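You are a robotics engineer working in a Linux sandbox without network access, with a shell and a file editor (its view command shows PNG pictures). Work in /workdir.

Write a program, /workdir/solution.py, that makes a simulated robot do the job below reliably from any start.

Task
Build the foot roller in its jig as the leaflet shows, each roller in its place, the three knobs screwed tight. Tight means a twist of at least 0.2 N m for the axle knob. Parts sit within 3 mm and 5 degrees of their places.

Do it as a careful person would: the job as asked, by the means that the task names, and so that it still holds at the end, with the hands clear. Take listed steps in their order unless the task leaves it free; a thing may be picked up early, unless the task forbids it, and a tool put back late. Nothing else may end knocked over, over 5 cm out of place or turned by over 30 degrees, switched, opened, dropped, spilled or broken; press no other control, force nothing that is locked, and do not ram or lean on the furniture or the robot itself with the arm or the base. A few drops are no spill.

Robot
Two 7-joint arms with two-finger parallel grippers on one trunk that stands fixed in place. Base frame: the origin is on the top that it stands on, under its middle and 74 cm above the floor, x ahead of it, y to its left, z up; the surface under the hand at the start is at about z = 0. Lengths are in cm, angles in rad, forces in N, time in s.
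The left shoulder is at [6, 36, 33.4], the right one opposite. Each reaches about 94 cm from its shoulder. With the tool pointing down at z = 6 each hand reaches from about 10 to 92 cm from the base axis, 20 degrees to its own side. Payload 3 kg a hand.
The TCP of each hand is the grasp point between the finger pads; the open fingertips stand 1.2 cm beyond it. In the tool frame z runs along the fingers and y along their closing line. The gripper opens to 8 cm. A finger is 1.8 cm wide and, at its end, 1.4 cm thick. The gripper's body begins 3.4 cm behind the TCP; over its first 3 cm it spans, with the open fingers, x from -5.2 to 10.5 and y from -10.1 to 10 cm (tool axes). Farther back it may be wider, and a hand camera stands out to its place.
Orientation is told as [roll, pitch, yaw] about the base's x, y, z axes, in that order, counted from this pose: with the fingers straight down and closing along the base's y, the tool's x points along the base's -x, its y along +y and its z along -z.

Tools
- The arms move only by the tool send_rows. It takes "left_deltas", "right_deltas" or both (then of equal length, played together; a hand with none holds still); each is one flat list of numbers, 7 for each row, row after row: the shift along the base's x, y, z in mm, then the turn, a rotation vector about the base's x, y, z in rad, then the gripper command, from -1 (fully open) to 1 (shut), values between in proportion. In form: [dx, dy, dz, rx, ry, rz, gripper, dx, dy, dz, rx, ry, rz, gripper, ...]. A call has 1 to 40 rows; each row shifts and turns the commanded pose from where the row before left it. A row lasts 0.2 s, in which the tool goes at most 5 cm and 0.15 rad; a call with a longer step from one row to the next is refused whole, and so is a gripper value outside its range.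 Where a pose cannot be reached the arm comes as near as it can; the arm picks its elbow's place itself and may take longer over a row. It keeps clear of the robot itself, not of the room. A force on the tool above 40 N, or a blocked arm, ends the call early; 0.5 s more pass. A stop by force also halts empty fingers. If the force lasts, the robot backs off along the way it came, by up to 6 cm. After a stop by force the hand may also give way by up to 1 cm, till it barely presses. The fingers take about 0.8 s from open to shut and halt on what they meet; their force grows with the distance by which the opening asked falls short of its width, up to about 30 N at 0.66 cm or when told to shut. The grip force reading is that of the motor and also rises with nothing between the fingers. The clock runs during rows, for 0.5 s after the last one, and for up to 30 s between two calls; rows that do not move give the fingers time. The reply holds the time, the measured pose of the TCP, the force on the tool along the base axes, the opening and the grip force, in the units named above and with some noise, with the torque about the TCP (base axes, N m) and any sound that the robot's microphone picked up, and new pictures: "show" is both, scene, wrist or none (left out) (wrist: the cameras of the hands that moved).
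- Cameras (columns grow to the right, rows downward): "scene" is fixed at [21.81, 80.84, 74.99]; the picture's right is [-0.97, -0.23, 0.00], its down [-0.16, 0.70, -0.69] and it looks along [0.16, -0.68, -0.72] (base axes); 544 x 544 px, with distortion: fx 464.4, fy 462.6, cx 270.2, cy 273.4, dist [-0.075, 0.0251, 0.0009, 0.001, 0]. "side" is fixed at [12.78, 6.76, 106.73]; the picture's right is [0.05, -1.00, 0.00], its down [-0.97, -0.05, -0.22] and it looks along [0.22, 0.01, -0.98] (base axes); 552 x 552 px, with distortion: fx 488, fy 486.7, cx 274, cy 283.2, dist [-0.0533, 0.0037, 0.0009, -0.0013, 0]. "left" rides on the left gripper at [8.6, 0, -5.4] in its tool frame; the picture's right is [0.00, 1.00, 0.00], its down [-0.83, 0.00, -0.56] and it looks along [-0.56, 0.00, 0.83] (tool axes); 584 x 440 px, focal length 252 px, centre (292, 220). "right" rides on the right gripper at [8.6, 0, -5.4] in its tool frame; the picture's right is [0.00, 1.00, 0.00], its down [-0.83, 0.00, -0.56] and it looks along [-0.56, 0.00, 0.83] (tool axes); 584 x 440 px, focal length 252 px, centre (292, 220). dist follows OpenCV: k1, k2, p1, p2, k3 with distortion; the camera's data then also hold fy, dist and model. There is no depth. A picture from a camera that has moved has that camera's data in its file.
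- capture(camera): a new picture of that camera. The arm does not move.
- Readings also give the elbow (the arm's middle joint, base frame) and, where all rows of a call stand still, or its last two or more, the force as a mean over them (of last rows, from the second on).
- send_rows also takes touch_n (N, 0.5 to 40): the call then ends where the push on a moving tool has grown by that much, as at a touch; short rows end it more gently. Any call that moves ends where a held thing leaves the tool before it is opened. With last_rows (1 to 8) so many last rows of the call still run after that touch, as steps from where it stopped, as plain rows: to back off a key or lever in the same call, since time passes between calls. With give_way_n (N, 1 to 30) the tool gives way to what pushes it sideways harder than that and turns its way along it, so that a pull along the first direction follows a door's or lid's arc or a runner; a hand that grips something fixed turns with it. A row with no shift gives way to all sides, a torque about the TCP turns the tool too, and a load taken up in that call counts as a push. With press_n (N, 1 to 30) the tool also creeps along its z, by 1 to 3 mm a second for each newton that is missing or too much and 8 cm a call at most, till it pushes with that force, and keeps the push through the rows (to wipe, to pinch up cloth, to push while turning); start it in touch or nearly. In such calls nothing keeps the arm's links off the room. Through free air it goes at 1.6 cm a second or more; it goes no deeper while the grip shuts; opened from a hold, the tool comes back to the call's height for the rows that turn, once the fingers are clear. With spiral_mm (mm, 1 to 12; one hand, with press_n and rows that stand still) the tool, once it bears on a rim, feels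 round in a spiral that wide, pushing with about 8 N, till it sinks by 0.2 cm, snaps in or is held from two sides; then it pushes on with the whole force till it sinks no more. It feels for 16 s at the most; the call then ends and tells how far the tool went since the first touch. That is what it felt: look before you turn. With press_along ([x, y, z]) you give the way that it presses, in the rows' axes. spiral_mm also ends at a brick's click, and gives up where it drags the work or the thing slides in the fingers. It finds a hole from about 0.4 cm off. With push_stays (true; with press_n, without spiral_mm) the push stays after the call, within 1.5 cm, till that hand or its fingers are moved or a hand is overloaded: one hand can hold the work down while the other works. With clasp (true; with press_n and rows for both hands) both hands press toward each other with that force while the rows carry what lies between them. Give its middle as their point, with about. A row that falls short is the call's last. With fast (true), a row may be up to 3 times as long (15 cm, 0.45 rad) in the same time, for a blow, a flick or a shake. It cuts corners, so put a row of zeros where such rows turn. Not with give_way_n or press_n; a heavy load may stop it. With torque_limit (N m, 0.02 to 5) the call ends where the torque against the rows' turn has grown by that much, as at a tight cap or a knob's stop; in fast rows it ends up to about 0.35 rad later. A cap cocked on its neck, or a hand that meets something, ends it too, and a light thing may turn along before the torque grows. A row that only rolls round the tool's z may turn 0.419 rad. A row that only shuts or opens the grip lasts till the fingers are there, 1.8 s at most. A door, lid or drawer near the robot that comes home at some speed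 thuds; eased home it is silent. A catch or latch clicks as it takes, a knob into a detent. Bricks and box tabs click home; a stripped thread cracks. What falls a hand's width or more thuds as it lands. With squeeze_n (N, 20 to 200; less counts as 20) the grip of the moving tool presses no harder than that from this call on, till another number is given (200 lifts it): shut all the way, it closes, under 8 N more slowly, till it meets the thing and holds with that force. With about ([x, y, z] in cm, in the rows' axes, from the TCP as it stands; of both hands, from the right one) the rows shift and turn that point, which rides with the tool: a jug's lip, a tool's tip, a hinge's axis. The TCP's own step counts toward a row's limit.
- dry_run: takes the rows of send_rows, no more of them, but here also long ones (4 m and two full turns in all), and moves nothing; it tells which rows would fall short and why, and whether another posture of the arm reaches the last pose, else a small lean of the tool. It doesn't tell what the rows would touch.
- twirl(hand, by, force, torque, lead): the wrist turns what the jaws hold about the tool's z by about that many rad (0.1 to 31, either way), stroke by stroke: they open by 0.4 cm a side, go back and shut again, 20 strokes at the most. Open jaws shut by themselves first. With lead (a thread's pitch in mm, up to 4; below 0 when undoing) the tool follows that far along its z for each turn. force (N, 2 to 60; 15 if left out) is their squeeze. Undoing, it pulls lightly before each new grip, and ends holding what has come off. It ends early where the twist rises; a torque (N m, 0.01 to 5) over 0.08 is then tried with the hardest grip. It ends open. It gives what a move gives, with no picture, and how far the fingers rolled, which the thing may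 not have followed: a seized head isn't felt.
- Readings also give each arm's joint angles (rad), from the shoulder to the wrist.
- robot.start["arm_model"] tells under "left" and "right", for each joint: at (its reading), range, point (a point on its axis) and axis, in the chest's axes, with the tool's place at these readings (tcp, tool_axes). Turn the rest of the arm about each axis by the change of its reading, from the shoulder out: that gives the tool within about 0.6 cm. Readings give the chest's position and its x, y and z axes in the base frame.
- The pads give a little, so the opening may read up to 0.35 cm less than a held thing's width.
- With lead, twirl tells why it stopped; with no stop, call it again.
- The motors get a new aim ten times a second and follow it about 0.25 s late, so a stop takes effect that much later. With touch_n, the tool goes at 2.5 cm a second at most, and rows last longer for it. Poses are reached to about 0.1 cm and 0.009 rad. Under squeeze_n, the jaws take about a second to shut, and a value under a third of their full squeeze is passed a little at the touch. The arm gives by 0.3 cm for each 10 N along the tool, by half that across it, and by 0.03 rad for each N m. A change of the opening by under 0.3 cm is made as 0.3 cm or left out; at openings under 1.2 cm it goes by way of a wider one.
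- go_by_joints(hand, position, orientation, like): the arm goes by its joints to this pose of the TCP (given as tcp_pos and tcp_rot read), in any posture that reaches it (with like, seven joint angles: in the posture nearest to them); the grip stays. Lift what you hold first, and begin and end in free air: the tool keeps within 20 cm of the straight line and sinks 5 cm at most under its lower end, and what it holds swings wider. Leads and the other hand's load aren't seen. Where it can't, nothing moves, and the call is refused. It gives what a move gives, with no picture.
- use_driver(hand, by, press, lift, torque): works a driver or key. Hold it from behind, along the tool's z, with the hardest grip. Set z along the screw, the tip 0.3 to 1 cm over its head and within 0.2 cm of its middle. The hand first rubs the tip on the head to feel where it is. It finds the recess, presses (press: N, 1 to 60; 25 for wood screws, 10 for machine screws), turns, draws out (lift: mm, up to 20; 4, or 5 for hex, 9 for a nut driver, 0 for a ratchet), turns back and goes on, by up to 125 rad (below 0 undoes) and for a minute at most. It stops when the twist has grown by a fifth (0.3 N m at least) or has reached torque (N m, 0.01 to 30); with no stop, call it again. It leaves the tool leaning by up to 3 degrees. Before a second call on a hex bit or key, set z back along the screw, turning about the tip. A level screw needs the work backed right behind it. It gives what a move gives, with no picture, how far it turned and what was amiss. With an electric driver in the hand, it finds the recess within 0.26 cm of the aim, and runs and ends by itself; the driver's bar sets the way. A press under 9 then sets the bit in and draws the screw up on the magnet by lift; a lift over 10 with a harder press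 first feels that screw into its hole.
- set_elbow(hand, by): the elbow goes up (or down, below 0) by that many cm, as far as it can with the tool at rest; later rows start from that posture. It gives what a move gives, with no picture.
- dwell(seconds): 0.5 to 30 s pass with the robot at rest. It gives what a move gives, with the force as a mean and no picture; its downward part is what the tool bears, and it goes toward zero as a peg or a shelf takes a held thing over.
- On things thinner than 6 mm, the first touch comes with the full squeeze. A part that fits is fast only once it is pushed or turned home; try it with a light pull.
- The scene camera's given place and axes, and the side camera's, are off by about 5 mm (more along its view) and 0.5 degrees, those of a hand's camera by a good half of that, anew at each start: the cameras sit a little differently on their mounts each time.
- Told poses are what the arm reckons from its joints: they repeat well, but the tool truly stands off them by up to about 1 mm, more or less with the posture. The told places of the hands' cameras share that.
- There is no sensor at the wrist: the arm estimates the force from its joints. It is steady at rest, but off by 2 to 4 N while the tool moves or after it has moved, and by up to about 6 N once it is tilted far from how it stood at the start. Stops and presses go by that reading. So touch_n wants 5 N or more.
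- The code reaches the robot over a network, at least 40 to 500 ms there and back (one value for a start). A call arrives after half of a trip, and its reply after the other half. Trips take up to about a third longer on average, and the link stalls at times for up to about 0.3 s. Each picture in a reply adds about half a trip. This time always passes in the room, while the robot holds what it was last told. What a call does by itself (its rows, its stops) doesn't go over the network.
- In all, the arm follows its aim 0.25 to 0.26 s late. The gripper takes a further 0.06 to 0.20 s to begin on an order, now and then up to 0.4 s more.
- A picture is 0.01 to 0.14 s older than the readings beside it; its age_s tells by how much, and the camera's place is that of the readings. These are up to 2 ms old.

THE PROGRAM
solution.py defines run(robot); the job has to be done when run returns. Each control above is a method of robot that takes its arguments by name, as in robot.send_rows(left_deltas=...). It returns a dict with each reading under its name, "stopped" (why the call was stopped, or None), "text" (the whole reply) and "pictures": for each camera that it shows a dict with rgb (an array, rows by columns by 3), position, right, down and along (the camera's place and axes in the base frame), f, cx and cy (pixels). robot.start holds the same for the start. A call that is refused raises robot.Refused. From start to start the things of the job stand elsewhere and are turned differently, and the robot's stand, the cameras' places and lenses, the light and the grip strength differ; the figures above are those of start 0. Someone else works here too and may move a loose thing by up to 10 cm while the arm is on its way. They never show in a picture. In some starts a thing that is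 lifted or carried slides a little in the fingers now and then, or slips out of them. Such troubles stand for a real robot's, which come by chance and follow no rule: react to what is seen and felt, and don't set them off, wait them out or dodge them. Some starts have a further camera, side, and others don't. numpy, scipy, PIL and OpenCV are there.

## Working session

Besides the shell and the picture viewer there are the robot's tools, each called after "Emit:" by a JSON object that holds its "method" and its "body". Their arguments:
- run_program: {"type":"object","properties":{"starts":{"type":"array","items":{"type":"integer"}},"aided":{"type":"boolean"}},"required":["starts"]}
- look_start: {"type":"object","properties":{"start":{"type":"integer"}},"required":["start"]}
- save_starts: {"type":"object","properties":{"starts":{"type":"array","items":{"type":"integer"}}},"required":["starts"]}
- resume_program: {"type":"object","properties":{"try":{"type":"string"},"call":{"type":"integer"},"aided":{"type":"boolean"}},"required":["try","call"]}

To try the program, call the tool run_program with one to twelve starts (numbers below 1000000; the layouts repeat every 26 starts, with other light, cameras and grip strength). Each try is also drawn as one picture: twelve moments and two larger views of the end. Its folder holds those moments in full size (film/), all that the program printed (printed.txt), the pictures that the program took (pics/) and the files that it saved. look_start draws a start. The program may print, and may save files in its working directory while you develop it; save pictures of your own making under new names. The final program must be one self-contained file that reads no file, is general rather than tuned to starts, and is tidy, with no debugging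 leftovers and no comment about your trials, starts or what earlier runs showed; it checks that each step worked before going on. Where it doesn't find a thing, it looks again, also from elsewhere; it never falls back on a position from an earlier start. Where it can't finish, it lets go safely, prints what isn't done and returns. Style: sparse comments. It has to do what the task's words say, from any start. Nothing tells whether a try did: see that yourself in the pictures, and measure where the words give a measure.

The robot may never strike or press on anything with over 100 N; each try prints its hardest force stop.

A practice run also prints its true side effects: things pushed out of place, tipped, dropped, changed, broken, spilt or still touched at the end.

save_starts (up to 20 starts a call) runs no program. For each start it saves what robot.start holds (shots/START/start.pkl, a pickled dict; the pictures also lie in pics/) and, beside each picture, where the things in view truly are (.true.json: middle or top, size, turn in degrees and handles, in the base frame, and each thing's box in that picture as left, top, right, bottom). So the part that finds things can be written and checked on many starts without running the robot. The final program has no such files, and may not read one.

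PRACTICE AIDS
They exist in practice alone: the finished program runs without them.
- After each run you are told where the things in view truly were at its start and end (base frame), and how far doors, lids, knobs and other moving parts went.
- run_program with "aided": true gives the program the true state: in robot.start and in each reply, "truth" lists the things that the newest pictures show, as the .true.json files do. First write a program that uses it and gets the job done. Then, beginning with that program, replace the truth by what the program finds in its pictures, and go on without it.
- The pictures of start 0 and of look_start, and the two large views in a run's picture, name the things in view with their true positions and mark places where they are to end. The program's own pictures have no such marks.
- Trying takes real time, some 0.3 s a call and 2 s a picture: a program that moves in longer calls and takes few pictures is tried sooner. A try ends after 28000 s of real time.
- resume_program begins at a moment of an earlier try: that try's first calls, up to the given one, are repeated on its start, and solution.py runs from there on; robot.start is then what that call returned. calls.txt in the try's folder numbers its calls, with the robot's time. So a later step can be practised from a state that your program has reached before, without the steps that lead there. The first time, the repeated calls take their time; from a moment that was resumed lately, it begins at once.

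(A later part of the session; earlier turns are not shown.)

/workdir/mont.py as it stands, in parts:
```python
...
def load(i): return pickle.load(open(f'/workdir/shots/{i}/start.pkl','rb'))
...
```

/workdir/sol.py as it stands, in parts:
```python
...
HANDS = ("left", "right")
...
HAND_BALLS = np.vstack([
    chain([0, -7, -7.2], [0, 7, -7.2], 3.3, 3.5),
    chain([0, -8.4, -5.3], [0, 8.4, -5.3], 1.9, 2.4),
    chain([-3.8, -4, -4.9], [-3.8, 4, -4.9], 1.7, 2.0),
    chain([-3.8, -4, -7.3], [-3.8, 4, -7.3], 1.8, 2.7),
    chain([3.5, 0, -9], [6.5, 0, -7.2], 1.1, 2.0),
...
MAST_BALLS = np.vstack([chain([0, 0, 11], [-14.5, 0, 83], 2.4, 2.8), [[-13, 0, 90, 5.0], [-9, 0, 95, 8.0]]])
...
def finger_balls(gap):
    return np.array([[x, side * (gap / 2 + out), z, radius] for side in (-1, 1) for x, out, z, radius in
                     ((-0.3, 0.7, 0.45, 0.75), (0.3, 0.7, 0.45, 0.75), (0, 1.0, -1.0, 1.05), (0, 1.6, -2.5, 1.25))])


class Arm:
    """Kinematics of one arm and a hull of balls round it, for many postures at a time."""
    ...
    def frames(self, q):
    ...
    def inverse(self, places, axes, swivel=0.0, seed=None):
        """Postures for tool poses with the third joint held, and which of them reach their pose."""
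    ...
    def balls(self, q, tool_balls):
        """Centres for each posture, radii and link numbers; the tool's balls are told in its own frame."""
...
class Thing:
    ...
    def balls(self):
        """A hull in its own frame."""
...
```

```bash
cd /workdir && cat src/h_job.py; cat dev.py; cat lg.sh rl.py ed.py mk.sh
```

```text
TILTS = (0.25, -0.3, 0.45, 0.65, 0.85)
JIG_VIEWS = ((0, 20), (1, 31), (1, 16), (2, 31), (2, 20), (3, 15))
CELLS = GROUND[::10, ::10].reshape(-1, 3)

# A step puts a part of this kind over that axle (-1, 0 or 1), with its foot at that height.
Step = namedtuple("Step", "kind axle height")
STEPS = [Step("axle board", 0, JIG[2]),
         *(Step(kind, axle, JIG[2] + BOARD[2] + layer * ROLLER_H)
           for layer, kinds in enumerate(LAYERS) for axle, kind in zip((-1, 0, 1), kinds)),
         Step("side board", 0, JIG[2] + AXLE_SHOULDER),
         *(Step("knob", axle, JIG[2] + AXLE_SHOULDER + BOARD[2]) for axle in (-1, 0, 1))]
TIP_Z = JIG[2] + AXLE_TOP


def slot(jig, step):
    return Thing(step.kind, jig.world([step.axle * PITCH, 0, step.height]), jig.yaw)


def tilt_cost(tilt):
    return 4 + 4 * abs(tilt) if tilt else 0.0


class Job:
    def __init__(self, robot):
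        self.robot = robot
        self.scene = Scene()
        self.hands = [Hand(robot, name, self.scene) for name in HANDS]
        for hand, other in (self.hands, self.hands[::-1]):
            hand.pair(other)
        self.scene.widen(self.robot_balls() + [0, 0, 0, 2])
        self.left_to_do = list(STEPS)
        self.setbacks = []

    def robot_balls(self, loaded=True):
        return np.vstack([MAST_BALLS, *(hand.hull(loaded=loaded) for hand in self.hands)])

    def look(self, hand, at_work=False):
        """A picture from a hand. At work, the held part and the build are not masked."""
        view = View(self.robot.capture(camera=hand.name)["pictures"][hand.name], hand.mount)
        view.cover(self.robot_balls(not at_work), self.scene.screens(not at_work))
        return view

    # Finding things

    def vantages(self, interest):
        """Postures to look from, each with its hand and the cells that it takes in; the most telling first."""
        options = []
        for hand in self.hands:
            nodes = hand.planner.free_nodes(hand.tool_balls(), alone=True)
            places, axes = hand.arm.forward(nodes)
            easy = (np.abs(nodes[:, 2]) < 0.1) & (places[:, 1] * np.sign(hand.arm.shoulder[1]) > -3)
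            nodes, places, axes = nodes[easy], places[easy], axes[easy]
            rays = CELLS - (places + axes @ CAMERA_PLACE)[:, None]
            right, down, along = (rays @ (axes @ CAMERA_AXES)).transpose(2, 0, 1)
            reach = np.linalg.norm(rays, axis=2)
            seen = (np.abs(right) < along) & (down > -0.75 * along) & (down < 0.25 * along) & (-rays[..., 2] > 0.62 * reach)
            worth = (seen * np.minimum(1, (55 / reach) ** 2)) @ interest / (1 + 0.15 * np.abs(nodes - hand.q).max(1))
            options += [(worth[k], hand, nodes[k], seen[k]) for k in np.argsort(-worth)[:3]]
        return [option[1:] for option in sorted(options, key=lambda option: -option[0])]

    def look_round(self, near=None, count=14):
        """Yields new views of the table, each taken in by the scene; first of all round a given place."""
        interest = np.exp(-np.hypot((CELLS[:, 0] - 28) / 42, CELLS[:, 1] / 75) ** 6) + 0.02
        if near is not None:
            interest += 30 * np.exp(-(np.linalg.norm(CELLS[:, :2] - near[:2], axis=1) / 14) ** 2)
        for _ in range(count):
            unseen = np.where(self.scene.table[::10, ::10].ravel(), 0.3, 1.0)
            for hand, posture, cells in self.vantages(interest * unseen * (self.scene.wall_distance(CELLS) > -12)):
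                try:
                    hand.travel(posture)
                except Trouble:
                    continue
                view = self.look(hand)
                self.scene.update(view)
                interest[cells] *= np.where(view.shows(CELLS[cells]), 0.15, 0.6)
                yield view
                break

    def missing(self):
        kinds = [step.kind for step in self.left_to_do]
        return {kind for kind in kinds if kinds.count(kind) > len(self.scene.loose(kind))}

    def survey(self):
        views = [View(picture) for picture in self.robot.start["pictures"].values()]
        for view in views:
            view.cover(self.robot_balls())
            self.scene.chart(view)
        for hand in self.hands:
            hand.shift(UP * max(0.0, 37 - hand.place[2]))
        views = []
        for view in self.look_round():
            views.append(view)
            if len(views) > 1 and not self.scene.leaflet:
                self.scene.leaflet = find_leaflet(views, self.scene.table)
            if len(views) > 3 and self.scene.leaflet and self.scene.jig and not self.missing():
                break
        if not self.scene.leaflet or not self.scene.jig:
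            raise Trouble("the jig or the leaflet is not to be seen")
        self.scene.leaflet = fit_thing(views, self.scene.leaflet, (1.5, 0.8))[0]

    def view_jig(self, hand, quarter, height):
        """A picture from over the jig, turned by so many quarters, from that height or as little above as can be."""
        axes = tool_axes(self.scene.jig.yaw + quarter * np.pi / 2)
        for extra in (0, 5, 10):
            place = self.scene.jig.place + UP * (height + extra)
            q, good = hand.arm.inverse([place] * 3, axes, np.array(SWIVELS[:3]))
            for posture in q[good & (hand.planner.slack(q, hand.tool_balls(), alone=True) > 0)][:1]:
                try:
                    hand.travel(posture)
                except Trouble:
                    continue
                return self.look(hand, at_work=True)
        return None

    def calibrate(self, hand):
        """Learns how the hand's camera sits, and where this arm has the jig."""
        for rise in (0, 4):
            views = [self.view_jig(hand, quarter, height + rise) for quarter, height in JIG_VIEWS]
            views = [view for view in views if view]
            if len(views) < 3:
                continue
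            mount, jig, support = fit_mount(views, self.scene.jig)
            if support > 0.4:
                hand.mount, hand.jig = mount, jig
                self.scene.jig.place, self.scene.jig.yaw = jig.place, jig.yaw
                for view in views[1::2]:
                    self.scene.update(view)
                return

    # Taking parts

    def grasp(self, hand, thing, tilt=0.0):
        """The best way for a hand to come at a part, or None."""
        grip = GRIPS[thing.kind]
        turns = np.linspace(0, 2 * np.pi, {"side board": 2, "axle board": 8}.get(thing.kind, 20), endpoint=False)
        axes = np.array([tool_axes(thing.yaw + angle, tilt) for angle in turns])
        height = max(grip.height, 1.2 * np.cos(tilt) + 0.9 * abs(np.sin(tilt)) + 0.25)
        places = thing.place + UP * height - (0.5 * (height < 3)) * axes[:, :, 2] * [1, 1, 0]
        costs = tilt_cost(tilt) + np.abs(np.sin(turns)) * (thing.kind in BOARDS)
        costs += 3 * sum(by is hand and thing.covers(place, 1.0) for by, place in self.setbacks)
        balls = np.vstack([HAND_BALLS, finger_balls(grip.opening)])
        if tilt and thing.kind != "axle board":
            load = Hold(thing, (thing.place - places[0]) @ axes[0], axes[0].T @ thing.axes).balls()
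            balls = np.vstack([balls, load - [0, 0, 0, 0.6]])
        return hand.planner.approach(places, axes, balls, hand.q, [thing], costs)

    def choose(self, things, tilts=TILTS):
        """The hand, the part and the way of the easiest grasp, or None."""
        options = []
        for tilt in (0.0, *tilts):
            if any(way.cost < tilt_cost(tilt) + 1 for *_, way in options):
                break
            ways = [(hand, thing, self.grasp(hand, thing, tilt)) for thing in things for hand in self.hands if hand.jig]
            options += [option for option in ways if option[2]]
        return min(options, key=lambda option: option[2].cost, default=None)

    def take(self, hand, thing, way):
        """Comes at a part, looks at it twice, grips and lifts it. False if it isn't where it was seen."""
        grip, planned = GRIPS[thing.kind], Thing(thing.kind, thing.place, thing.yaw)
        hand.leave()
        hand.grip(grip.opening)
        self.setbacks.append((hand, thing.place))
        hand.enter(way)
        self.setbacks.pop()
        self.scene.update(self.look(hand))
        thing = next((new for new in self.scene.loose(thing.kind) if new.is_near(planned, 0.6, 0.06)), None)
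        if not thing or hand.planner.slack(way.postures, hand.tool_balls(), True, [thing], alone=True).min() < -0.3:
            return False

        hand.line(way.place - 4.8 * way.axes[:, 2])
        found, support = fit_thing([self.look(hand)], planned, (0.8, 0.4))
        if support < 0.4 or not found.is_near(planned, 1.0, 0.1):
            self.scene.things.remove(thing)
            hand.leave()
            self.scene.update(self.look(hand))
            return False
        place, axes = way.place + found.place - planned.place, turn(UP * (found.yaw - planned.yaw)) @ way.axes
        hand.line(place - 4.0 * axes[:, 2], axes)
        if not hand.line(place, step=1.0, touch_n=8) and np.linalg.norm(hand.place - place) > 0.3:
            raise Trouble(f"the fingers met something on their way to the {thing.kind} part")
        hand.grip(0.0)
        if not grip.least < hand.gap < grip.most:
            hand.grip(grip.opening)
            raise Trouble(f"the fingers closed to {hand.gap} cm on the {thing.kind} part")
        if found.kind != "axle board":
            found.yaw = yaw_of(hand.axes)
        offset = (found.place - hand.place) @ hand.axes
        hand.hold = Hold(found, offset * [1, 0, 1], hand.axes.T @ found.axes)
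        self.scene.things.remove(thing)
        hand.shift(UP * 1.0)
        hand.leave()
        return True

    def free_spots(self, hand, reach):
        """Places with bare table that far round them, well within the hand's reach; the best first."""
        bare = cv2.distanceTransform(self.scene.table.astype(np.uint8), cv2.DIST_L2, 5) * CELL
        spots, bare = GROUND[::5, ::5].reshape(-1, 3), bare[::5, ::5].ravel()
        along, across, _ = np.abs((spots - self.scene.jig.place) @ self.scene.jig.axes).T
        from_build = outside(along - BOARD[0] / 2, across - BOARD[1] / 2)
        from_arms = [np.linalg.norm((spots - each.arm.shoulder)[:, :2], axis=1) for each in (hand, hand.other)]
        room = np.minimum(self.scene.distance(spots), bare + 2) - reach
        merit = (np.minimum(room, 7) + 0.3 * np.minimum(self.scene.wall_distance(spots), 25)
                 + 0.3 * np.minimum(spots[:, 0], 24) - 0.3 * np.abs(from_arms[0] - 48) - 0.05 * from_build)
        good = (room > 1.5) & (from_build > reach + 8) & (from_arms[1] > reach + 20) & (self.scene.wall_distance(spots) > 15)
        chosen = []
        for spot in spots[good][np.argsort(-merit[good])]:
            if all(np.linalg.norm(spot - other) > 5 for other in chosen):
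                chosen.append(spot)
                yield spot
            if len(chosen) == 25:
                return

    def way_to(self, hand, place, yaws, without=()):
        places, axes = (np.array(part) for part in zip(*(hand.hold.tool_pose(place, yaw) for yaw in yaws)))
        return hand.planner.approach(places, axes, hand.tool_balls(), hand.q, without)

    def set_aside(self, hand):
        """Stands the held part on a free spot from which it can be taken from straight above."""
        kind, options = hand.hold.thing.kind, []
        for spot in self.free_spots(hand, OUTLINES[kind][0] + OUTLINES[kind][2]):
            way = self.way_to(hand, spot + UP * 1.0, np.arange(12) * np.pi / 6)
            thing = way and Thing(kind, spot, np.arctan2(*(way.axes @ hand.hold.axes)[1::-1, 0]))
            again = way and self.choose([thing], ())
            if again:
                options.append((way.cost + again[2].cost, way, thing))
                if options[-1][0] < 1.5:
                    break
        if not options:
            raise Trouble(f"there is no free spot for the {kind} part")
        _, way, thing = min(options, key=lambda option: option[0])
        hand.enter(way)
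        hand.line(way.place - 2.0 * way.axes[:, 2])
        if hand.line(way.place, step=1.0, touch_n=6):
            hand.shift(-1.6 * UP, step=0.4, touch_n=6)
        thing.place, thing.blur = hand.held_place() * [1, 1, 0], 1.0
        hand.let_go()
        self.scene.things.append(thing)
        hand.leave()

    def fetch(self, kind):
        """Gives the hand that then holds a part of that kind from straight above."""
        search = None
        for _ in range(24):
            choice = self.choose(self.scene.loose(kind))
            if not choice:
                search = search or self.look_round()
                if not next(search, None):
                    break
            elif self.take(*choice):
                hand = choice[0]
                if hand.axes[2, 2] < -0.99:
                    return hand
                self.set_aside(hand)
        raise Trouble(f"no {kind} part is in reach")

    def make_room(self):
        """Moves away the parts that could not be reached once the build stands beside them."""
        build = [slot(self.scene.jig, step) for step in STEPS]
        for _ in range(8):
            near = [thing for thing in self.scene.loose("side board", *ROUND) if self.scene.jig.covers(thing.place, 14)]
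            self.scene.things += build
            cornered = [thing for thing in near if not self.choose([thing])]
            del self.scene.things[-len(build):]
            choice = self.choose(cornered)
            if not choice:
                return
            if self.take(*choice):
                self.set_aside(choice[0])

    # Building

    def check_grip(self, hand):
        """Looks how the part sits in the fingers now."""
        view, hold = self.look(hand, at_work=True), hand.hold
        if hold.thing.kind in BOARDS:
            hand.hold = fit_hold(view, hand.place, hand.axes, hold)

    def hold_over(self, hand, goal, height):
        """Brings the held part upright over its place, with its foot at that height."""
        yaw = goal.yaw + np.pi * ((hand.axes @ hand.hold.axes)[:, 0] @ goal.axes[:, 0] < 0)
        place, axes = hand.hold.tool_pose(goal.place * [1, 1, 0] + UP * height, yaw)
        hand.line(place, axes)
        hand.shift(place - hand.place, turn_between(hand.axes, axes))

    def lower(self, hand, height, beyond, slack):
        """Lowers the held part until its foot is within slack of a height. On a rim it feels round for the way on."""
        for force in (6, 9, 0, 9):
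            if force:
                hand.shift(UP * (height - beyond - hand.held_place()[2]), step=0.5, touch_n=force)
            else:
                hand.feel()
            if hand.held_place()[2] < height + slack:
                return
        raise Trouble(f"the {hand.hold.thing.kind} part stops {hand.held_place()[2] - height:.1f} cm short of its place")

    def tighten(self, hand, goal):
        """Screws the held knob down its stud."""
        hand.hold = None
        for _ in range(5):
            reply = hand.twirl()
            if "rose to the torque" in reply["text"]:
                return
            hand.line(goal.place + UP * max(hand.place[2] - goal.place[2], 1.6), hand.way.axes)
        raise Trouble("the knob does not come tight")

    def fit(self, step):
        hand = self.fetch(step.kind)
        goal = slot(hand.jig, step)
        built = [thing for thing in self.scene.things if thing.built]
        height = {"knob": TIP_Z - 0.3, **dict.fromkeys(ROLLERS, TIP_Z - 5.45)}.get(step.kind, step.height)
        way = self.way_to(hand, goal.place * [1, 1, 0] + UP * height, (goal.yaw, goal.yaw + np.pi), built)
        if not way:
            raise Trouble(f"the {hand.name} hand can't reach the jig")
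        hand.enter(way)
        self.check_grip(hand)
        self.hold_over(hand, goal, 2.5 if step.kind == "axle board" else TIP_Z + 0.6)
        if step.kind in BOARDS:
            self.check_grip(hand)
            self.hold_over(hand, goal, 2.3 if step.kind == "axle board" else TIP_Z + 0.4)
        self.lower(hand, height, *((0.0, 0.5) if step.kind in ROLLERS else (0.5, 0.4)))
        if step.kind == "knob":
            self.tighten(hand, goal)
        else:
            hand.let_go()
        goal.built = True
        self.scene.things.append(goal)
        self.left_to_do.remove(step)
        hand.leave()

    def recover(self, trouble):
        for hand in self.hands:
            if not hand.hold and hand.gap < 1:
                hand.grip(4.0)
            hand.leave()
            if hand.hold:
                self.set_aside(hand)
        if isinstance(trouble, Slipped):
            for _ in self.look_round(trouble.place, 6):
                if trouble.kind not in self.missing():
                    break

    def attempt(self, action, *arguments):
        trouble = None
        for _ in range(6):
            try:
                if trouble:
                    self.recover(trouble)
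                return action(*arguments)
            except Trouble as new:
                trouble = new
                print(f"Trying again: {trouble}.")
        raise trouble

    def work(self):
        self.survey()
        for hand in self.hands:
            self.calibrate(hand)
        self.attempt(self.make_room)
        while self.left_to_do:
            self.attempt(self.fit, self.left_to_do[0])


def run(robot):
    job = Job(robot)
    try:
        job.work()
    except Trouble as trouble:
        print(f"Not done, as {trouble}:", ", ".join(step.kind for step in job.left_to_do))


# ---- development logging
import sys,os,time,pickle,functools,traceback
np.set_printoptions(precision=2,suppress=True,linewidth=200)
class Spy:
    def __init__(s,robot):
        s.r=robot;s.start=robot.start;s.Refused=robot.Refused;s.n=0;s.t=0;s.truth=robot.start.get('truth');s.pics=[];s.job=None;s.tag=''
    def __getattr__(s,name):
        f=getattr(s.r,name)
        def call(**k):
            s.n+=1
            try: r=f(**k)
            except s.Refused as e:
                print(f'  #{s.n} REFUSED {name} {str(e)[:40]}',np.array(k.get('position',0)),k.get('hand'));raise
            s.t=r.get('t',s.t)
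            if r.get('truth'): s.truth=r['truth']
            opts={a:b for a,b in k.items() if a in('touch_n','press_n','spiral_mm','by')}
            if name=='capture':
                h=[h for h in s.job.hands if h.name==k['camera']][0]
                s.pics.append(dict(n=s.n,tag=s.tag,hand=h.name,place=h.place,axes=h.axes,gap=h.gap,mount=h.mount,q=[x.q for x in s.job.hands],gaps=[x.gap for x in s.job.hands],hold=h.hold and (h.hold.thing.kind,h.hold.place,h.hold.axes),truth=r.get('truth'),jig=h.jig and (h.jig.place,h.jig.yaw)))
                if h.hold and r.get('truth'):
                    c=h.held_place()+(h.axes@h.hold.axes)[:,2]*(7.53 if h.hold.thing.kind=='axle board' else OUTLINES[h.hold.thing.kind][3]/2)
                    t=min(r['truth'],key=lambda t:np.linalg.norm(np.array(t['centre'])-c))
                    print(f"  #{s.n} pic{len(s.pics)} inhand {t['name']} err(tool) {(np.array(t['centre'])-c)@h.axes} tilt {t['tilt']} yaw {t['yaw']} vs {np.degrees(np.arctan2(*(h.axes@h.hold.axes)[1::-1,0])):.1f}")
            elif r.get('stopped') or name=='twirl' or 'spiral_mm' in k:
                h=k.get('hand') or ('left' if 'left_deltas' in k else 'right')
                extra=' '.join(l for l in r['text'].split('\n') if not l.startswith(('left_','right_','t:','chest','truth')))[:260] if name=='twirl' or 'spiral_mm' in k else r['stopped'][:90]
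                print(f"  #{s.n} {name} {opts} {np.array(r[h+'_tcp_pos'])} F{r[h+'_ft_force']} gap {r[h+'_finger_gap']} {extra}")
            return r
        return call
def brief(x):
    if isinstance(x,Hand): return x.name
    if isinstance(x,Thing): return f'{x.kind}@{x.place}'
    if isinstance(x,Approach): return f'cost{x.cost:.1f} tilt{np.arccos(np.clip(-x.axes[2,2],-1,1)):.2f} yaw{yaw_of(x.axes):.1f}'
    if isinstance(x,Step): return f'{x.kind},{x.axle},{x.height:.1f}'
    if isinstance(x,np.ndarray): return str(x)
    return str(x)[:70]
def traced(name):
    f=getattr(Job,name)
    @functools.wraps(f)
    def g(self,*a,**k):
        R=self.robot;old=R.tag;R.tag=name
        if name not in QUIET: print(f'#{R.n} t{R.t:.0f} cpu{time.process_time():.0f} pic{len(R.pics)} {name}',*map(brief,a))
        try: r=f(self,*a,**k)
        finally: R.tag=old
        if name=='take' and not r: print('  take -> False')
        if name=='calibrate': print('  mount',a[0].mount[:3]*10,np.degrees(a[0].mount[3:]),a[0].jig and (a[0].jig.place,round(np.degrees(a[0].jig.yaw),2)))
        if name=='survey': print('  missing',self.missing(),len(self.scene.things))
        return r
    setattr(Job,name,g)
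QUIET=('check_grip','view_jig')
for n_ in ('survey','calibrate','take','set_aside','make_room','fit','recover','tighten','check_grip','view_jig','review','stand_up','stop'):
    if hasattr(Job,n_): traced(n_)
_init=Job.__init__
def _init2(self,robot):
    robot.job=self;_init(self,robot)
Job.__init__=_init2
_travel=Hand.travel
def _travel2(self,goal,then=(),polite=False):
    try: return _travel(self,goal,then,polite)
    except Slipped: raise
    except Trouble as e:
        R=self.robot;print(f'  #{R.n} travel failed: {e}',self.q,goal)
        pickle.dump(dict(scene=R.job.scene.__dict__,name=self.name,goal=goal,then=then,hands=[dict(q=h.q,balls=h.tool_balls()) for h in R.job.hands]),open(f'fail{R.n}.pkl','wb'));raise
Hand.travel=_travel2
_run=run
def run(robot):
    sys.stdout=open('out.txt','w',1);spy=Spy(robot)
    try: _run(spy)
    except Exception: traceback.print_exc(file=sys.stdout)
    print('END',spy.n,spy.t,'cpu',time.process_time())
    pickle.dump((spy.pics,{k:v for k,v in robot.start.items() if k!='pictures'}),open('log.pkl','wb'))
f=/workdir/runs/$1_start$2/out.txt
echo "== $2"; sed -e 's/stopped in row [0-9]* ([a-z]* hand): the force on the tool changed.*/touch/' -e 's/[a-z]* joints allow a turn about the tool.s z of: \[[^]]*\]//' -e 's/ cpu[0-9]*//' -e 's/ F\[[^]]*\]//' -e 's/send_rows //' $f | cut -c1-${3:-200}
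from mont import *; from sol import *
np.set_printoptions(precision=2,suppress=True,linewidth=200)
def runlog(run):
    L=pickle.load(open(f'/workdir/runs/{run}/log.pkl','rb'));P,st=L[:2]
    F=sorted((f for f in glob.glob(f'/workdir/runs/{run}/pics/*.png') if not os.path.basename(f).startswith('000')),key=lambda f:int(os.path.basename(f).split('_')[0]))
    F=[f for f in F]
    assert len(F)==len(P),(run,len(F),len(P))
    for p,f in zip(P,F): p['file']=int(os.path.basename(f).split('_')[0]);p['run']=run;p['st']=st
    return P
def picture(p): return pic(p['run'],p['file'],p['hand'])
def view(p):
    v=View(picture(p),p['mount']);B=[MAST_BALLS]
    for h,q,g in zip(HANDS,p['q'],p['gaps']):
        c,r,_=Arm(p['st'],h).balls(q,np.vstack([HAND_BALLS,finger_balls(g)]));B.append(np.c_[c[0],r])
    v.cover(np.vstack(B));return v
def true_held(p):
    c=p['place']+p['axes']@(p['hold'][1]+p['hold'][2][:,2]*(7.53 if p['hold'][0]=='axle board' else OUTLINES[p['hold'][0]][3]/2))
    t=min(p['truth'],key=lambda t:np.linalg.norm(np.array(t['centre'])-c));return (np.array(t['centre'])-c)@p['axes'],t
def sub(f,a,b):
    f='/workdir/'+f;s=open(f).read();assert s.count(a)==1,(f,a,s.count(a));open(f,'w').write(s.replace(a,b))
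def between(f,a,b,new):
    f='/workdir/'+f;s=open(f).read();assert s.count(a)==1,(f,a,s.count(a));i=s.index(a);j=s.index(b,i+1) if b else len(s);open(f,'w').write(s[:i]+new+s[j:])
cd /workdir && cat src/*.py > sol.py && cat sol.py dev.py > solution.py && python -c "import solution" && (python -m pyflakes sol.py 2>/dev/null; true)
```

```bash
cd /workdir && ls runs | tail -20 && ls runs/013_start0 runs/013_start0/film | head -50; sh lg.sh 013 6 220 | tail -60
```

```text
010_start40
010_start43
010_start44
010_start46
010_start47
010_start49
011_start0
011_start1
012_start0
012_start1
013_start0
013_start1
013_start16
013_start18
013_start19
013_start21
013_start3
013_start4
013_start6
013_start9
runs/013_start0:
calls.txt
film
film.png
log.pkl
out.txt
pics
printed.txt
solution.py

runs/013_start0/film:
00_0s.png
01_41s.png
02_80s.png
03_103s.png
04_147s.png
05_204s.png
06_283s.png
07_391s.png
08_612s.png
09_809s.png
10_964s.png
11_1075s.png
hold axle board [ 0.03  0.   -0.04 -0.    0.    0.  ] 0.77
  #85 {'touch_n': 6} [37.53  0.94 13.79] gap 0.94 touch
#87 t124 pic21 fit fluted,-1,2.4
#87 t124 pic21 take right fluted@[ 41.53 -15.51   0.  ] cost0.0 tilt0.00 yaw1.3
  #99 pic24 inhand fluted roller err(tool) [-0.15 -0.02 -0.01] tilt 0 yaw -112.0 vs 90.0
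  #102 {'touch_n': 6} [37.5  -4.76 15.94] gap 4.36 touch
  #103 {'touch_n': 9} [37.5  -4.79 15.89] gap 4.36 touch
  #104 {'press_n': 10, 'spiral_mm': 4} [37.3  -5.49 12.6 ] gap 4.32  the right tool went since the first touch: [-0.2, -0.68, 0.15]
#107 t166 pic24 fit studded,0,2.4
#107 t166 pic24 take right studded@[ 29.44 -14.46   0.  ] cost0.1 tilt0.00 yaw1.3
  #119 pic27 inhand studded roller err(tool) [-0.17  0.08  0.  ] tilt 0 yaw 132.0 vs 89.8
  #122 {'touch_n': 6} [37.51  1.04 16.04] gap 4.28 touch
#125 t187 pic27 fit fluted,1,2.4
#125 t187 pic27 take right fluted@[24.01  8.08  0.  ] cost0.1 tilt0.00 yaw2.2
  #137 pic30 inhand fluted roller err(tool) [ 0.2   0.07 -0.03] tilt 0 yaw -160.0 vs 89.8
  #140 {'touch_n': 6} [37.49  6.68 16.03] gap 4.32 touch
  #141 {'touch_n': 9} [37.51  6.7  16.02] gap 4.32 touch
  #142 {'press_n': 10, 'spiral_mm': 4} [37.53  6.82 12.47] gap 4.32  the right tool went since the first touch: [0.03, 0.11, -3.56] stopped in row 2 (right hand): it sank and bears again, or is held from two sides; the c
#144 t212 pic30 fit studded,-1,6.0
#144 t212 pic30 take right studded@[30.4  17.62  0.  ] cost0.0 tilt0.00 yaw1.6
  #156 pic33 inhand studded roller err(tool) [0.04 0.   0.01] tilt 0 yaw -39.0 vs 89.9
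#161 t232 pic33 fit ridged,0,6.0
#161 t232 pic33 take right ridged@[ 53.28 -18.66   0.  ] cost0.1 tilt0.00 yaw0.9
  #173 pic36 inhand ridged roller err(tool) [-0.13 -0.01 -0.07] tilt 0 yaw 178.0 vs 90.1
  #176 {'touch_n': 6} [37.5   0.95 15.92] gap 4.39 touch
  #177 {'touch_n': 9} [37.5   0.94 15.89] gap 4.39 touch
  #178 {'press_n': 10, 'spiral_mm': 4} [37.71  0.73 12.49] gap 4.39  the right tool went since the first touch: [0.21, -0.22, 0.04] stopped in row 2 (right hand): it sank and bears again, or is held from two sides; the c
#180 t264 pic36 fit studded,1,6.0
#180 t264 pic36 take right studded@[ 43.22 -30.59   0.  ] cost0.1 tilt0.00 yaw0.6
  #192 pic39 inhand studded roller err(tool) [-0.08  0.02 -0.03] tilt 0 yaw 87.0 vs 89.7
#197 t286 pic39 fit fluted,-1,9.6
#197 t286 pic39 take left fluted@[ 34.73 -34.64   0.  ] cost0.1 tilt0.00 yaw0.3
  take -> False
#207 t301 pic42 take right fluted@[ 47.91 -43.06   0.  ] cost0.1 tilt0.00 yaw-0.6
  #220 pic45 inhand fluted roller err(tool) [-0.14 -0.01 -0.06] tilt 0 yaw -10.0 vs 90.0
  #223 {'touch_n': 6} [37.53 -4.78 15.93] gap 4.32 touch
  #224 {'touch_n': 9} [37.53 -4.78 15.9 ] gap 4.32 touch
  #225 {'press_n': 10, 'spiral_mm': 4} [37.57 -4.76 12.46] gap 4.32  the right tool went since the first touch: [0.04, 0.0, -3.45] stopped in row 2 (right hand): it sank and bears again, or is held from two sides; the co
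#227 t331 pic45 fit studded,0,9.6
#227 t331 pic45 take left studded@[ 24.09 -33.41   0.  ] cost0.1 tilt0.00 yaw-0.6
  #230 REFUSED go_by_joints it found no way there; nothing moved [ 24.09 -33.41  20.7 ] left
  #232 REFUSED go_by_joints it found no way there; nothing moved [ 24.09 -33.41  20.7 ] left
  #234 REFUSED go_by_joints it found no way there; nothing moved [ 24.09 -33.41  20.7 ] left
  #236 REFUSED go_by_joints it found no way there; nothing moved [ 24.09 -33.41  20.7 ] left
slid 1.0029593115103603 [ 0.58  1.01  1.12  1.4  -0.92  1.29  1.12] [1.32 0.65 0.   1.45 0.   1.04 0.69]
  #238 REFUSED go_by_joints it found no way there; nothing moved [ 24.09 -33.41  20.7 ] left
slid 0.010474093018476726 [ 0.58  1.01  1.11  1.4  -0.92  1.29  1.12] [1.32 0.65 0.   1.45 0.   1.04 0.69]
Trying again: the left hand can't back out.
#248 t353 pic47 recover the left hand can't back out
Trying again: the left hand can't back out.
#250 t355 pic47 recover the left hand can't back out
Trying again: the left hand can't back out.
#252 t356 pic47 recover the left hand can't back out
Trying again: the left hand can't back out.
#254 t358 pic47 recover the left hand can't back out
Trying again: the left hand can't back out.
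#256 t359 pic47 recover the left hand can't back out
Trying again: the left hand can't back out.
Not done, as the left hand can't back out: studded, fluted, side board, knob, knob, knob
END 258 360.6 16.305701296
```

View /workdir/start0/pics/000_scene.png

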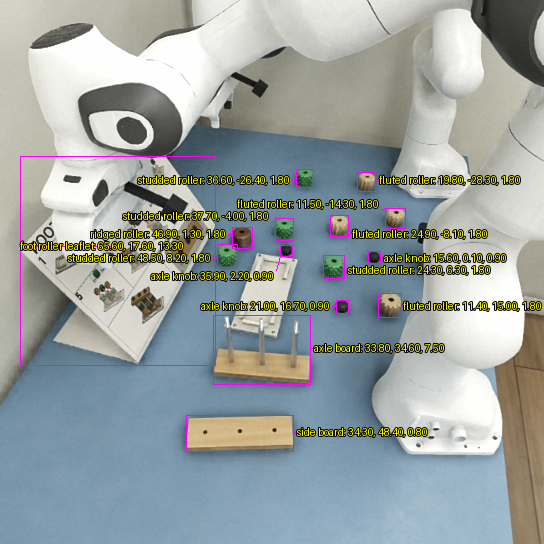

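```bash
cd /workdir && head -30 runs/013_start6/calls.txt | cut -c1-260; echo; sed -n 228,250p runs/013_start6/calls.txt | cut -c1-330; grep -h -c REFUSED runs/013_*/out.txt
```

```text
1 1.3 s send_rows
2 2.4 s send_rows
3 5.2 s go_by_joints
4 5.2 s capture
5 8.6 s go_by_joints
6 8.6 s capture
7 13.0 s go_by_joints
8 13.0 s capture
9 15.9 s go_by_joints
10 18.0 s go_by_joints
11 18.1 s capture
12 21.8 s go_by_joints
13 25.2 s go_by_joints
14 25.2 s capture
15 26.6 s go_by_joints
16 26.6 s capture
17 29.5 s go_by_joints
18 29.6 s capture
19 30.8 s go_by_joints
20 30.9 s capture
21 33.8 s go_by_joints
22 33.8 s capture
23 37.1 s go_by_joints
24 39.5 s go_by_joints
25 41.8 s go_by_joints
26 41.8 s capture
27 44.8 s go_by_joints
28 44.8 s capture
29 46.1 s go_by_joints
30 46.2 s capture

228 332.8 s send_rows
229 336.0 s go_by_joints
230 337.6 s go_by_joints
231 338.7 s go_by_joints
232 339.7 s go_by_joints
233 342.4 s send_rows
234 343.2 s send_rows
235 343.2 s capture
236 345.8 s send_rows
237 345.9 s capture
238 346.7 s send_rows
239 348.8 s send_rows
240 350.5 s send_rows
241 351.2 s send_rows
242 352.4 s send_rows
243 353.1 s send_rows
244 353.9 s send_rows
245 354.6 s send_rows
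246 355.4 s send_rows
247 356.1 s send_rows
248 356.9 s send_rows
249 357.6 s send_rows
250 358.4 s send_rows
18
4
0
0
1
13
0
0
5
0
```

```bash
cd /workdir && for s in 0 1 3 4 9 16 18 19 21; do echo == $s; grep -h -E "REFUSED|slid|Trying|travel failed|Not done|END" runs/013_start$s/out.txt | cut -c1-170 | uniq | head -24; done
```

```text
== 0
  #172 REFUSED go_by_joints it found no way there; nothing moved [ 19.65 -28.28  20.7 ] left
  #174 REFUSED go_by_joints it found no way there; nothing moved [ 19.65 -28.28  20.7 ] left
  #176 REFUSED go_by_joints it found no way there; nothing moved [ 19.65 -28.28  20.7 ] left
slid 1.0514198532156698 [ 0.83  0.54  0.61  1.76 -0.36  0.96 -0.93] [ 1.36  0.46  0.    1.76 -0.    0.92 -1.15]
  #178 REFUSED go_by_joints it found no way there; nothing moved [ 19.65 -28.28  20.7 ] left
slid 0.05256415974569112 [ 0.76  0.57  0.7   1.75 -0.43  0.98 -0.89] [ 1.36  0.46  0.    1.76 -0.    0.92 -1.15]
Trying again: the fingers met something on their way to the fluted part.
  #188 REFUSED go_by_joints it found no way there; nothing moved [ 19.75 -28.29  20.7 ] left
  #190 REFUSED go_by_joints it found no way there; nothing moved [ 19.75 -28.29  20.7 ] left
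slid 1.8732493168150572 [ 1.15  0.46  0.12  1.73 -0.07  0.95 -1.14] [ 1.36  0.46  0.    1.76 -0.    0.92 -1.15]
  #192 REFUSED go_by_joints it found no way there; nothing moved [ 19.75 -28.29  20.7 ] left
slid 0.871497697879345 [ 0.77  0.57  0.69  1.75 -0.43  0.97 -0.89] [ 1.36  0.46  0.    1.76 -0.    0.92 -1.15]
Trying again: the fingers met something on their way to the fluted part.
  #202 REFUSED go_by_joints it found no way there; nothing moved [ 19.76 -28.26  20.7 ] left
  #204 REFUSED go_by_joints it found no way there; nothing moved [ 19.76 -28.26  20.7 ] left
slid 1.8841493874147384 [ 1.15  0.47  0.11  1.73 -0.06  0.95 -1.15] [ 1.36  0.46  0.    1.76 -0.    0.92 -1.15]
  #206 REFUSED go_by_joints it found no way there; nothing moved [ 19.76 -28.26  20.7 ] left
slid 0.8859207294778921 [ 0.77  0.57  0.69  1.75 -0.43  0.98 -0.89] [ 1.36  0.46  0.    1.76 -0.    0.92 -1.15]
Trying again: the fingers met something on their way to the fluted part.
  #218 REFUSED go_by_joints it found no way there; nothing moved [ 19.75 -28.27  20.7 ] left
  #220 REFUSED go_by_joints it found no way there; nothing moved [ 19.75 -28.27  20.7 ] left
  #222 REFUSED go_by_joints it found no way there; nothing moved [ 19.75 -28.27  20.7 ] left
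slid 1.73452808247165 [ 1.23  0.46  0.06  1.75 -0.03  0.93 -1.36] [ 1.36  0.46  0.    1.76 -0.    0.92 -1.15]
  #224 REFUSED go_by_joints it found no way there; nothing moved [ 19.75 -28.27  20.7 ] left
== 1
Trying again: the fluted part slipped out of the fingers.
  #204 REFUSED go_by_joints it found no way there; nothing moved [ 23.94 -36.76  20.7 ] left
  #206 REFUSED go_by_joints it found no way there; nothing moved [ 23.94 -36.76  20.7 ] left
  #208 REFUSED go_by_joints it found no way there; nothing moved [ 23.94 -36.76  20.7 ] left
slid 1.4068728537590474 [ 1.19  0.73  0.13  1.3  -0.1   1.12 -2.35] [ 1.33  0.77  0.    1.24 -0.    1.13 -2.44]
  #210 REFUSED go_by_joints it found no way there; nothing moved [ 23.94 -36.76  20.7 ] left
slid 0.4398793285212643 [ 1.22  0.78  0.16  1.23 -0.12  1.14 -2.39] [ 1.33  0.77  0.    1.24 -0.    1.13 -2.44]
Trying again: the knob does not come tight.
Trying again: no knob part is in reach.
Not done, as no knob part is in reach: knob
END 539 1121.9 cpu 92.623635534
== 3
Trying again: no axle board part is in reach.
Not done, as no axle board part is in reach: axle board, fluted, studded, fluted, studded, ridged, studded, fluted, studded, fluted, side board, knob, knob, knob
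END 245 463.3 cpu 66.403320723
== 4
Trying again: the axle board part stops 1.8 cm short of its place.
Trying again: the axle board part stops 1.7 cm short of its place.
END 386 1016.9 cpu 18.727268492
== 9
Trying again: the knob does not come tight.
Trying again: the fingers met something on their way to the knob part.
Not done, as the fingers met something on their way to the knob part: knob
END 464 981.1 cpu 34.418844259
== 16
END 324 1000.5 cpu 19.251967433
== 18
Trying again: the fluted part slipped out of the fingers.
Trying again: no side board part is in reach.
Not done, as no side board part is in reach: side board, knob, knob, knob
END 452 784.0 cpu 88.307638472
== 19
  #168 REFUSED go_by_joints it found no way there; nothing moved [ 46.79 -39.46  14.74] right
END 354 1062.7 cpu 19.375259316
== 21
  #140 REFUSED go_by_joints it found no way there; nothing moved [ 20.92 -29.65  20.7 ] left
  #142 REFUSED go_by_joints it found no way there; nothing moved [ 20.92 -29.65  20.7 ] left
  #144 REFUSED go_by_joints it found no way there; nothing moved [ 20.92 -29.65  20.7 ] left
slid 1.493156435041814 [ 1.24  0.43  0.1   1.78 -0.04  0.93 -1.29] [ 1.35  0.51  0.    1.69 -0.    0.95 -1.48]
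  #146 REFUSED go_by_joints it found no way there; nothing moved [ 20.92 -29.65  20.7 ] left
slid 0.49088700178197253 [ 1.23  0.51  0.13  1.69 -0.07  0.95 -1.44] [ 1.35  0.51  0.    1.69 -0.    0.95 -1.48]
  #219 REFUSED go_by_joints it found no way there; nothing moved [  7.6  -10.25  20.7 ] left
  #221 REFUSED go_by_joints it found no way there; nothing moved [  7.6  -10.25  20.7 ] left
  #223 REFUSED go_by_joints it found no way there; nothing moved [  7.6  -10.25  20.7 ] left
slid 1.3740425411138855 [ 1.18 -0.05  0.32  2.48  0.02  0.71 -2.72] [ 1.54 -0.06  0.    2.5  -0.    0.7  -2.86]
  #225 REFUSED go_by_joints it found no way there; nothing moved [  7.6  -10.25  20.7 ] left
slid 0.37516056213875215 [ 2.33 -0.08 -0.79  2.5  -0.09  0.7  -2.8 ] [ 1.54 -0.06  0.    2.5  -0.    0.7  -2.86]
Trying again: the fingers met something on their way to the studded part.
  #234 REFUSED go_by_joints it found no way there; nothing moved [  7.56 -10.26  20.7 ] left
slid 0.008186896905394129 [ 2.32 -0.09 -0.79  2.5  -0.1   0.7  -2.79] [ 1.54 -0.06  0.    2.5  -0.    0.7  -2.86]
Trying again: the fingers met something on their way to the studded part.
  #243 REFUSED go_by_joints it found no way there; nothing moved [  7.55 -10.22  20.7 ] left
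slid 0.012227608571336288 [ 2.32 -0.08 -0.79  2.49 -0.08  0.71 -2.8 ] [ 1.54 -0.06  0.    2.5  -0.    0.7  -2.86]
Trying again: the fingers met something on their way to the studded part.
  #252 REFUSED go_by_joints it found no way there; nothing moved [  7.54 -10.24  20.7 ] left
slid 0.018823740095782852 [ 2.32 -0.08 -0.79  2.5  -0.09  0.7  -2.79] [ 1.54 -0.06  0.    2.5  -0.    0.7  -2.86]
Trying again: the fingers met something on their way to the studded part.
  #261 REFUSED go_by_joints it found no way there; nothing moved [  7.57 -10.25  20.7 ] left
slid 0.008007080619119481 [ 2.32 -0.08 -0.79  2.5  -0.09  0.7  -2.79] [ 1.54 -0.06  0.    2.5  -0.    0.7  -2.86]
```

```bash
cd /workdir && cat > t10.py <<'E'
from rl import *
import re
def segs(arm,q):
    r,s=arm.frames(np.atleast_2d(q));r,s=r[0],s[0]
    P=[r[j]@arm.point[j]+s[j] for j in range(7)]+[r[7]@arm.tcp+s[7]]
    return np.array(P)
for s in (0,1,6,19,21):
    P,st=pickle.load(open(f'runs/013_start{s}/log.pkl','rb'))
    A=[Arm(st,h) for h in HANDS]
    last=None
    for l in open(f'runs/013_start{s}/out.txt'):
        m=re.match(r'\s+#(\d+) REFUSED.*\[(.*)\] (\w+)',l)
        if not m: continue
        n=int(m[1]);pl=np.array(m[2].split(),float);k=HANDS.index(m[3])
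        p=[p for p in P if p['n']>n][0]
        if last is p: continue
        last=p
        tb=np.vstack([HAND_BALLS,finger_balls(6.2)])
        q,ok=A[k].inverse(pl,p['axes']);
        o=A[1-k].balls(p['q'][1-k],tb);ob=np.c_[o[0][0],o[1]]
        def gaps(q):
            c,r,l=A[k].balls(q,tb);d=cdist(c[0],ob[:,:3])-r[:,None]-ob[:,3];i,j=np.unravel_index(d.argmin(),d.shape)
            dm=cdist(c[0],MAST_BALLS[:,:3])-r[:,None]-MAST_BALLS[:,3];im=dm.min(1).argmin()
            dv=np.hypot(c[0][:,0],c[0][:,1])-r;iv=dv.argmin()
            return f'other {d.min():.1f} links {l[i]},{o[2][j]} mast {dm.min():.1f} l{l[im]} vert {dv.min():.1f} l{l[iv]} z{c[0][iv,2]:.0f}'
        print(s,n,pl,m[3],'want',q[0],gaps(q));print('    got',p['q'][k],gaps(p['q'][k]),'other q',p['q'][1-k])
print(A[0].point,A[0].tcp,A[0].at)
E
python t10.py
```

```text
0 172 [ 19.65 -28.28  20.7 ] left want [ 1.36  0.46  0.    1.76 -0.    0.92 -1.15] other 2.0 links 7,1 mast 11.3 l3 vert 7.4 l4 z57
    got [ 0.76  0.57  0.7   1.75 -0.43  0.98 -0.89] other 2.0 links 7,1 mast 19.0 l3 vert 14.5 l3 z59 other q [ 0.01 -0.38 -0.01  2.09  0.    1.43 -0.29]
0 188 [ 19.75 -28.29  20.7 ] left want [ 1.36  0.46  0.    1.77 -0.    0.92 -1.15] other 2.1 links 7,1 mast 11.4 l3 vert 7.5 l4 z57
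    got [ 0.77  0.57  0.69  1.75 -0.43  0.97 -0.89] other 2.1 links 7,1 mast 18.8 l3 vert 14.4 l3 z59 other q [ 0.01 -0.38 -0.01  2.09  0.    1.43 -0.29]
0 202 [ 19.76 -28.26  20.7 ] left want [ 1.36  0.46  0.    1.76 -0.01  0.92 -1.15] other 2.1 links 7,1 mast 11.3 l3 vert 7.5 l4 z57
    got [ 0.77  0.57  0.69  1.75 -0.43  0.98 -0.89] other 2.2 links 7,1 mast 18.8 l3 vert 14.4 l3 z59 other q [ 0.01 -0.38 -0.01  2.09  0.    1.43 -0.29]
0 218 [ 19.75 -28.27  20.7 ] left want [ 1.36  0.46  0.    1.77 -0.01  0.92 -1.15] other 2.1 links 7,1 mast 11.4 l3 vert 7.5 l4 z57
    got [ 0.66  0.62  0.82  1.74 -0.54  1.01 -0.83] other 2.2 links 7,1 mast 20.8 l3 vert 16.2 l3 z58 other q [ 0.01 -0.01 -0.01  1.7   0.    1.45 -0.3 ]
0 234 [ 18.1  -26.86  15.72] left want [ 1.38  0.49  0.    1.86 -0.    0.79 -1.14] other 3.2 links 6,1 mast 10.6 l3 vert 6.7 l4 z59
    got [ 0.54  0.73  1.    1.72 -0.69  1.08 -0.75] other 3.5 links 7,1 mast 22.5 l1 vert 18.8 l4 z51 other q [ 0.29 -0.38  0.01  2.09 -0.    1.43 -0.29]
0 245 [ 18.07 -26.83  15.63] left want [ 1.38  0.49  0.    1.86  0.    0.8  -1.13] other 3.2 links 6,1 mast 10.5 l3 vert 6.7 l4 z59
    got [ 0.54  0.74  1.    1.72 -0.69  1.09 -0.74] other 3.7 links 7,1 mast 22.5 l1 vert 19.0 l4 z51 other q [ 0.29 -0.38  0.01  2.09 -0.    1.43 -0.29]
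1 204 [ 23.94 -36.76  20.7 ] left want [ 1.33  0.77  0.    1.24  0.    1.13 -2.44] other 3.6 links 7,1 mast 8.1 l3 vert 4.3 l3 z50
    got [ 1.22  0.78  0.16  1.23 -0.12  1.14 -2.39] other 3.5 links 7,1 mast 9.8 l3 vert 5.8 l3 z51 other q [ 0.29 -0.52 -0.79  2.33 -0.38  1.22 -1.29]
6 230 [ 24.09 -33.41  20.7 ] left want [ 1.32  0.65  0.    1.46 -0.    1.04  0.69] other 2.6 links 7,1 mast 9.6 l3 vert 5.9 l3 z54
    got [ 0.58  1.01  1.11  1.4  -0.92  1.29  1.12] other 2.7 links 7,1 mast 22.6 l1 vert 20.1 l3 z52 other q [-0.3  -0.38  0.01  2.09  0.    1.43 -1.28]
19 168 [ 46.79 -39.46  14.74] right want [-0.09 -0.05  0.    2.69  0.01  0.5  -1.67] other 21.6 links 5,7 mast 22.8 l1 vert 23.9 l1 z33
    got [ 0.51 -0.39  0.    2.8   0.01  0.73 -1.07] other 9.9 links 7,7 mast 22.5 l1 vert 24.1 l1 z33 other q [ 0.59  0.47  0.02  1.62 -0.01  1.04 -0.29]
21 140 [ 20.92 -29.65  20.7 ] left want [ 1.35  0.51  0.    1.69  0.    0.95 -1.48] other 4.5 links 7,0 mast 10.8 l3 vert 7.8 l4 z60
    got [ 1.23  0.51  0.13  1.69 -0.07  0.95 -1.44] other 4.6 links 7,0 mast 12.2 l3 vert 8.8 l3 z57 other q [ 0.56  0.01 -0.26  1.96 -0.    1.17 -0.29]
21 219 [  7.6  -10.25  20.7 ] left want [ 1.54 -0.06  0.    2.5  -0.    0.7  -2.86] other 5.3 links 7,1 mast 5.4 l5 vert 1.9 l5 z41
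    got [ 2.33 -0.08 -0.79  2.5  -0.09  0.7  -2.8 ] other 5.3 links 7,1 mast 5.5 l7 vert 2.5 l5 z41 other q [ 0.21 -0.01 -0.5   1.69 -0.    1.45 -0.29]
21 234 [  7.56 -10.26  20.7 ] left want [ 1.54 -0.06  0.    2.5  -0.    0.7  -2.86] other 5.3 links 7,1 mast 5.4 l5 vert 1.9 l5 z41
    got [ 2.32 -0.09 -0.79  2.5  -0.1   0.7  -2.79] other 5.2 links 7,1 mast 5.5 l7 vert 2.5 l5 z41 other q [ 0.21 -0.01 -0.5   1.69 -0.    1.45 -0.29]
21 243 [  7.55 -10.22  20.7 ] left want [ 1.54 -0.06  0.    2.49  0.01  0.71 -2.87] other 5.3 links 7,1 mast 5.4 l5 vert 2.0 l5 z41
    got [ 2.32 -0.08 -0.79  2.49 -0.08  0.71 -2.8 ] other 5.3 links 7,1 mast 5.5 l7 vert 2.5 l5 z41 other q [ 0.21 -0.01 -0.5   1.69 -0.    1.45 -0.29]
21 252 [  7.54 -10.24  20.7 ] left want [ 1.54 -0.06  0.    2.5  -0.    0.7  -2.86] other 5.3 links 7,1 mast 5.4 l5 vert 1.9 l5 z41
    got [ 2.32 -0.08 -0.79  2.5  -0.09  0.7  -2.79] other 5.3 links 7,1 mast 5.3 l7 vert 2.4 l5 z41 other q [ 0.21 -0.01 -0.5   1.69 -0.    1.45 -0.29]
21 261 [  7.57 -10.25  20.7 ] left want [ 1.54 -0.06  0.    2.5  -0.    0.7  -2.86] other 5.3 links 7,1 mast 5.4 l5 vert 1.9 l5 z41
    got [ 2.32 -0.08 -0.79  2.5  -0.09  0.7  -2.79] other 5.3 links 7,1 mast 5.5 l7 vert 2.5 l5 z41 other q [ 0.21 -0.01 -0.5   1.69 -0.    1.45 -0.29]
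21 270 [  7.53 -10.23  20.7 ] left want [ 1.54 -0.06  0.    2.5  -0.    0.7  -2.86] other 5.3 links 7,1 mast 5.3 l5 vert 1.9 l5 z41
    got [ 2.32 -0.08 -0.79  2.5  -0.09  0.7  -2.79] other 5.3 links 7,1 mast 5.4 l7 vert 2.5 l5 z41 other q [ 0.21 -0.01 -0.5   1.69 -0.    1.45 -0.29]
[[ 6.01 36.   33.42]
 [ 6.01 36.   33.42]
 [ 8.94 34.78 64.86]
 [16.29 31.12 64.04]
 [50.06 14.25 53.2 ]
 [50.06 14.25 53.2 ]
 [57.92 10.3  42.5 ]] [57.93 10.3  32.5 ] [ 0.39  0.1   0.07  1.96 -0.01  1.08  0.47]
```

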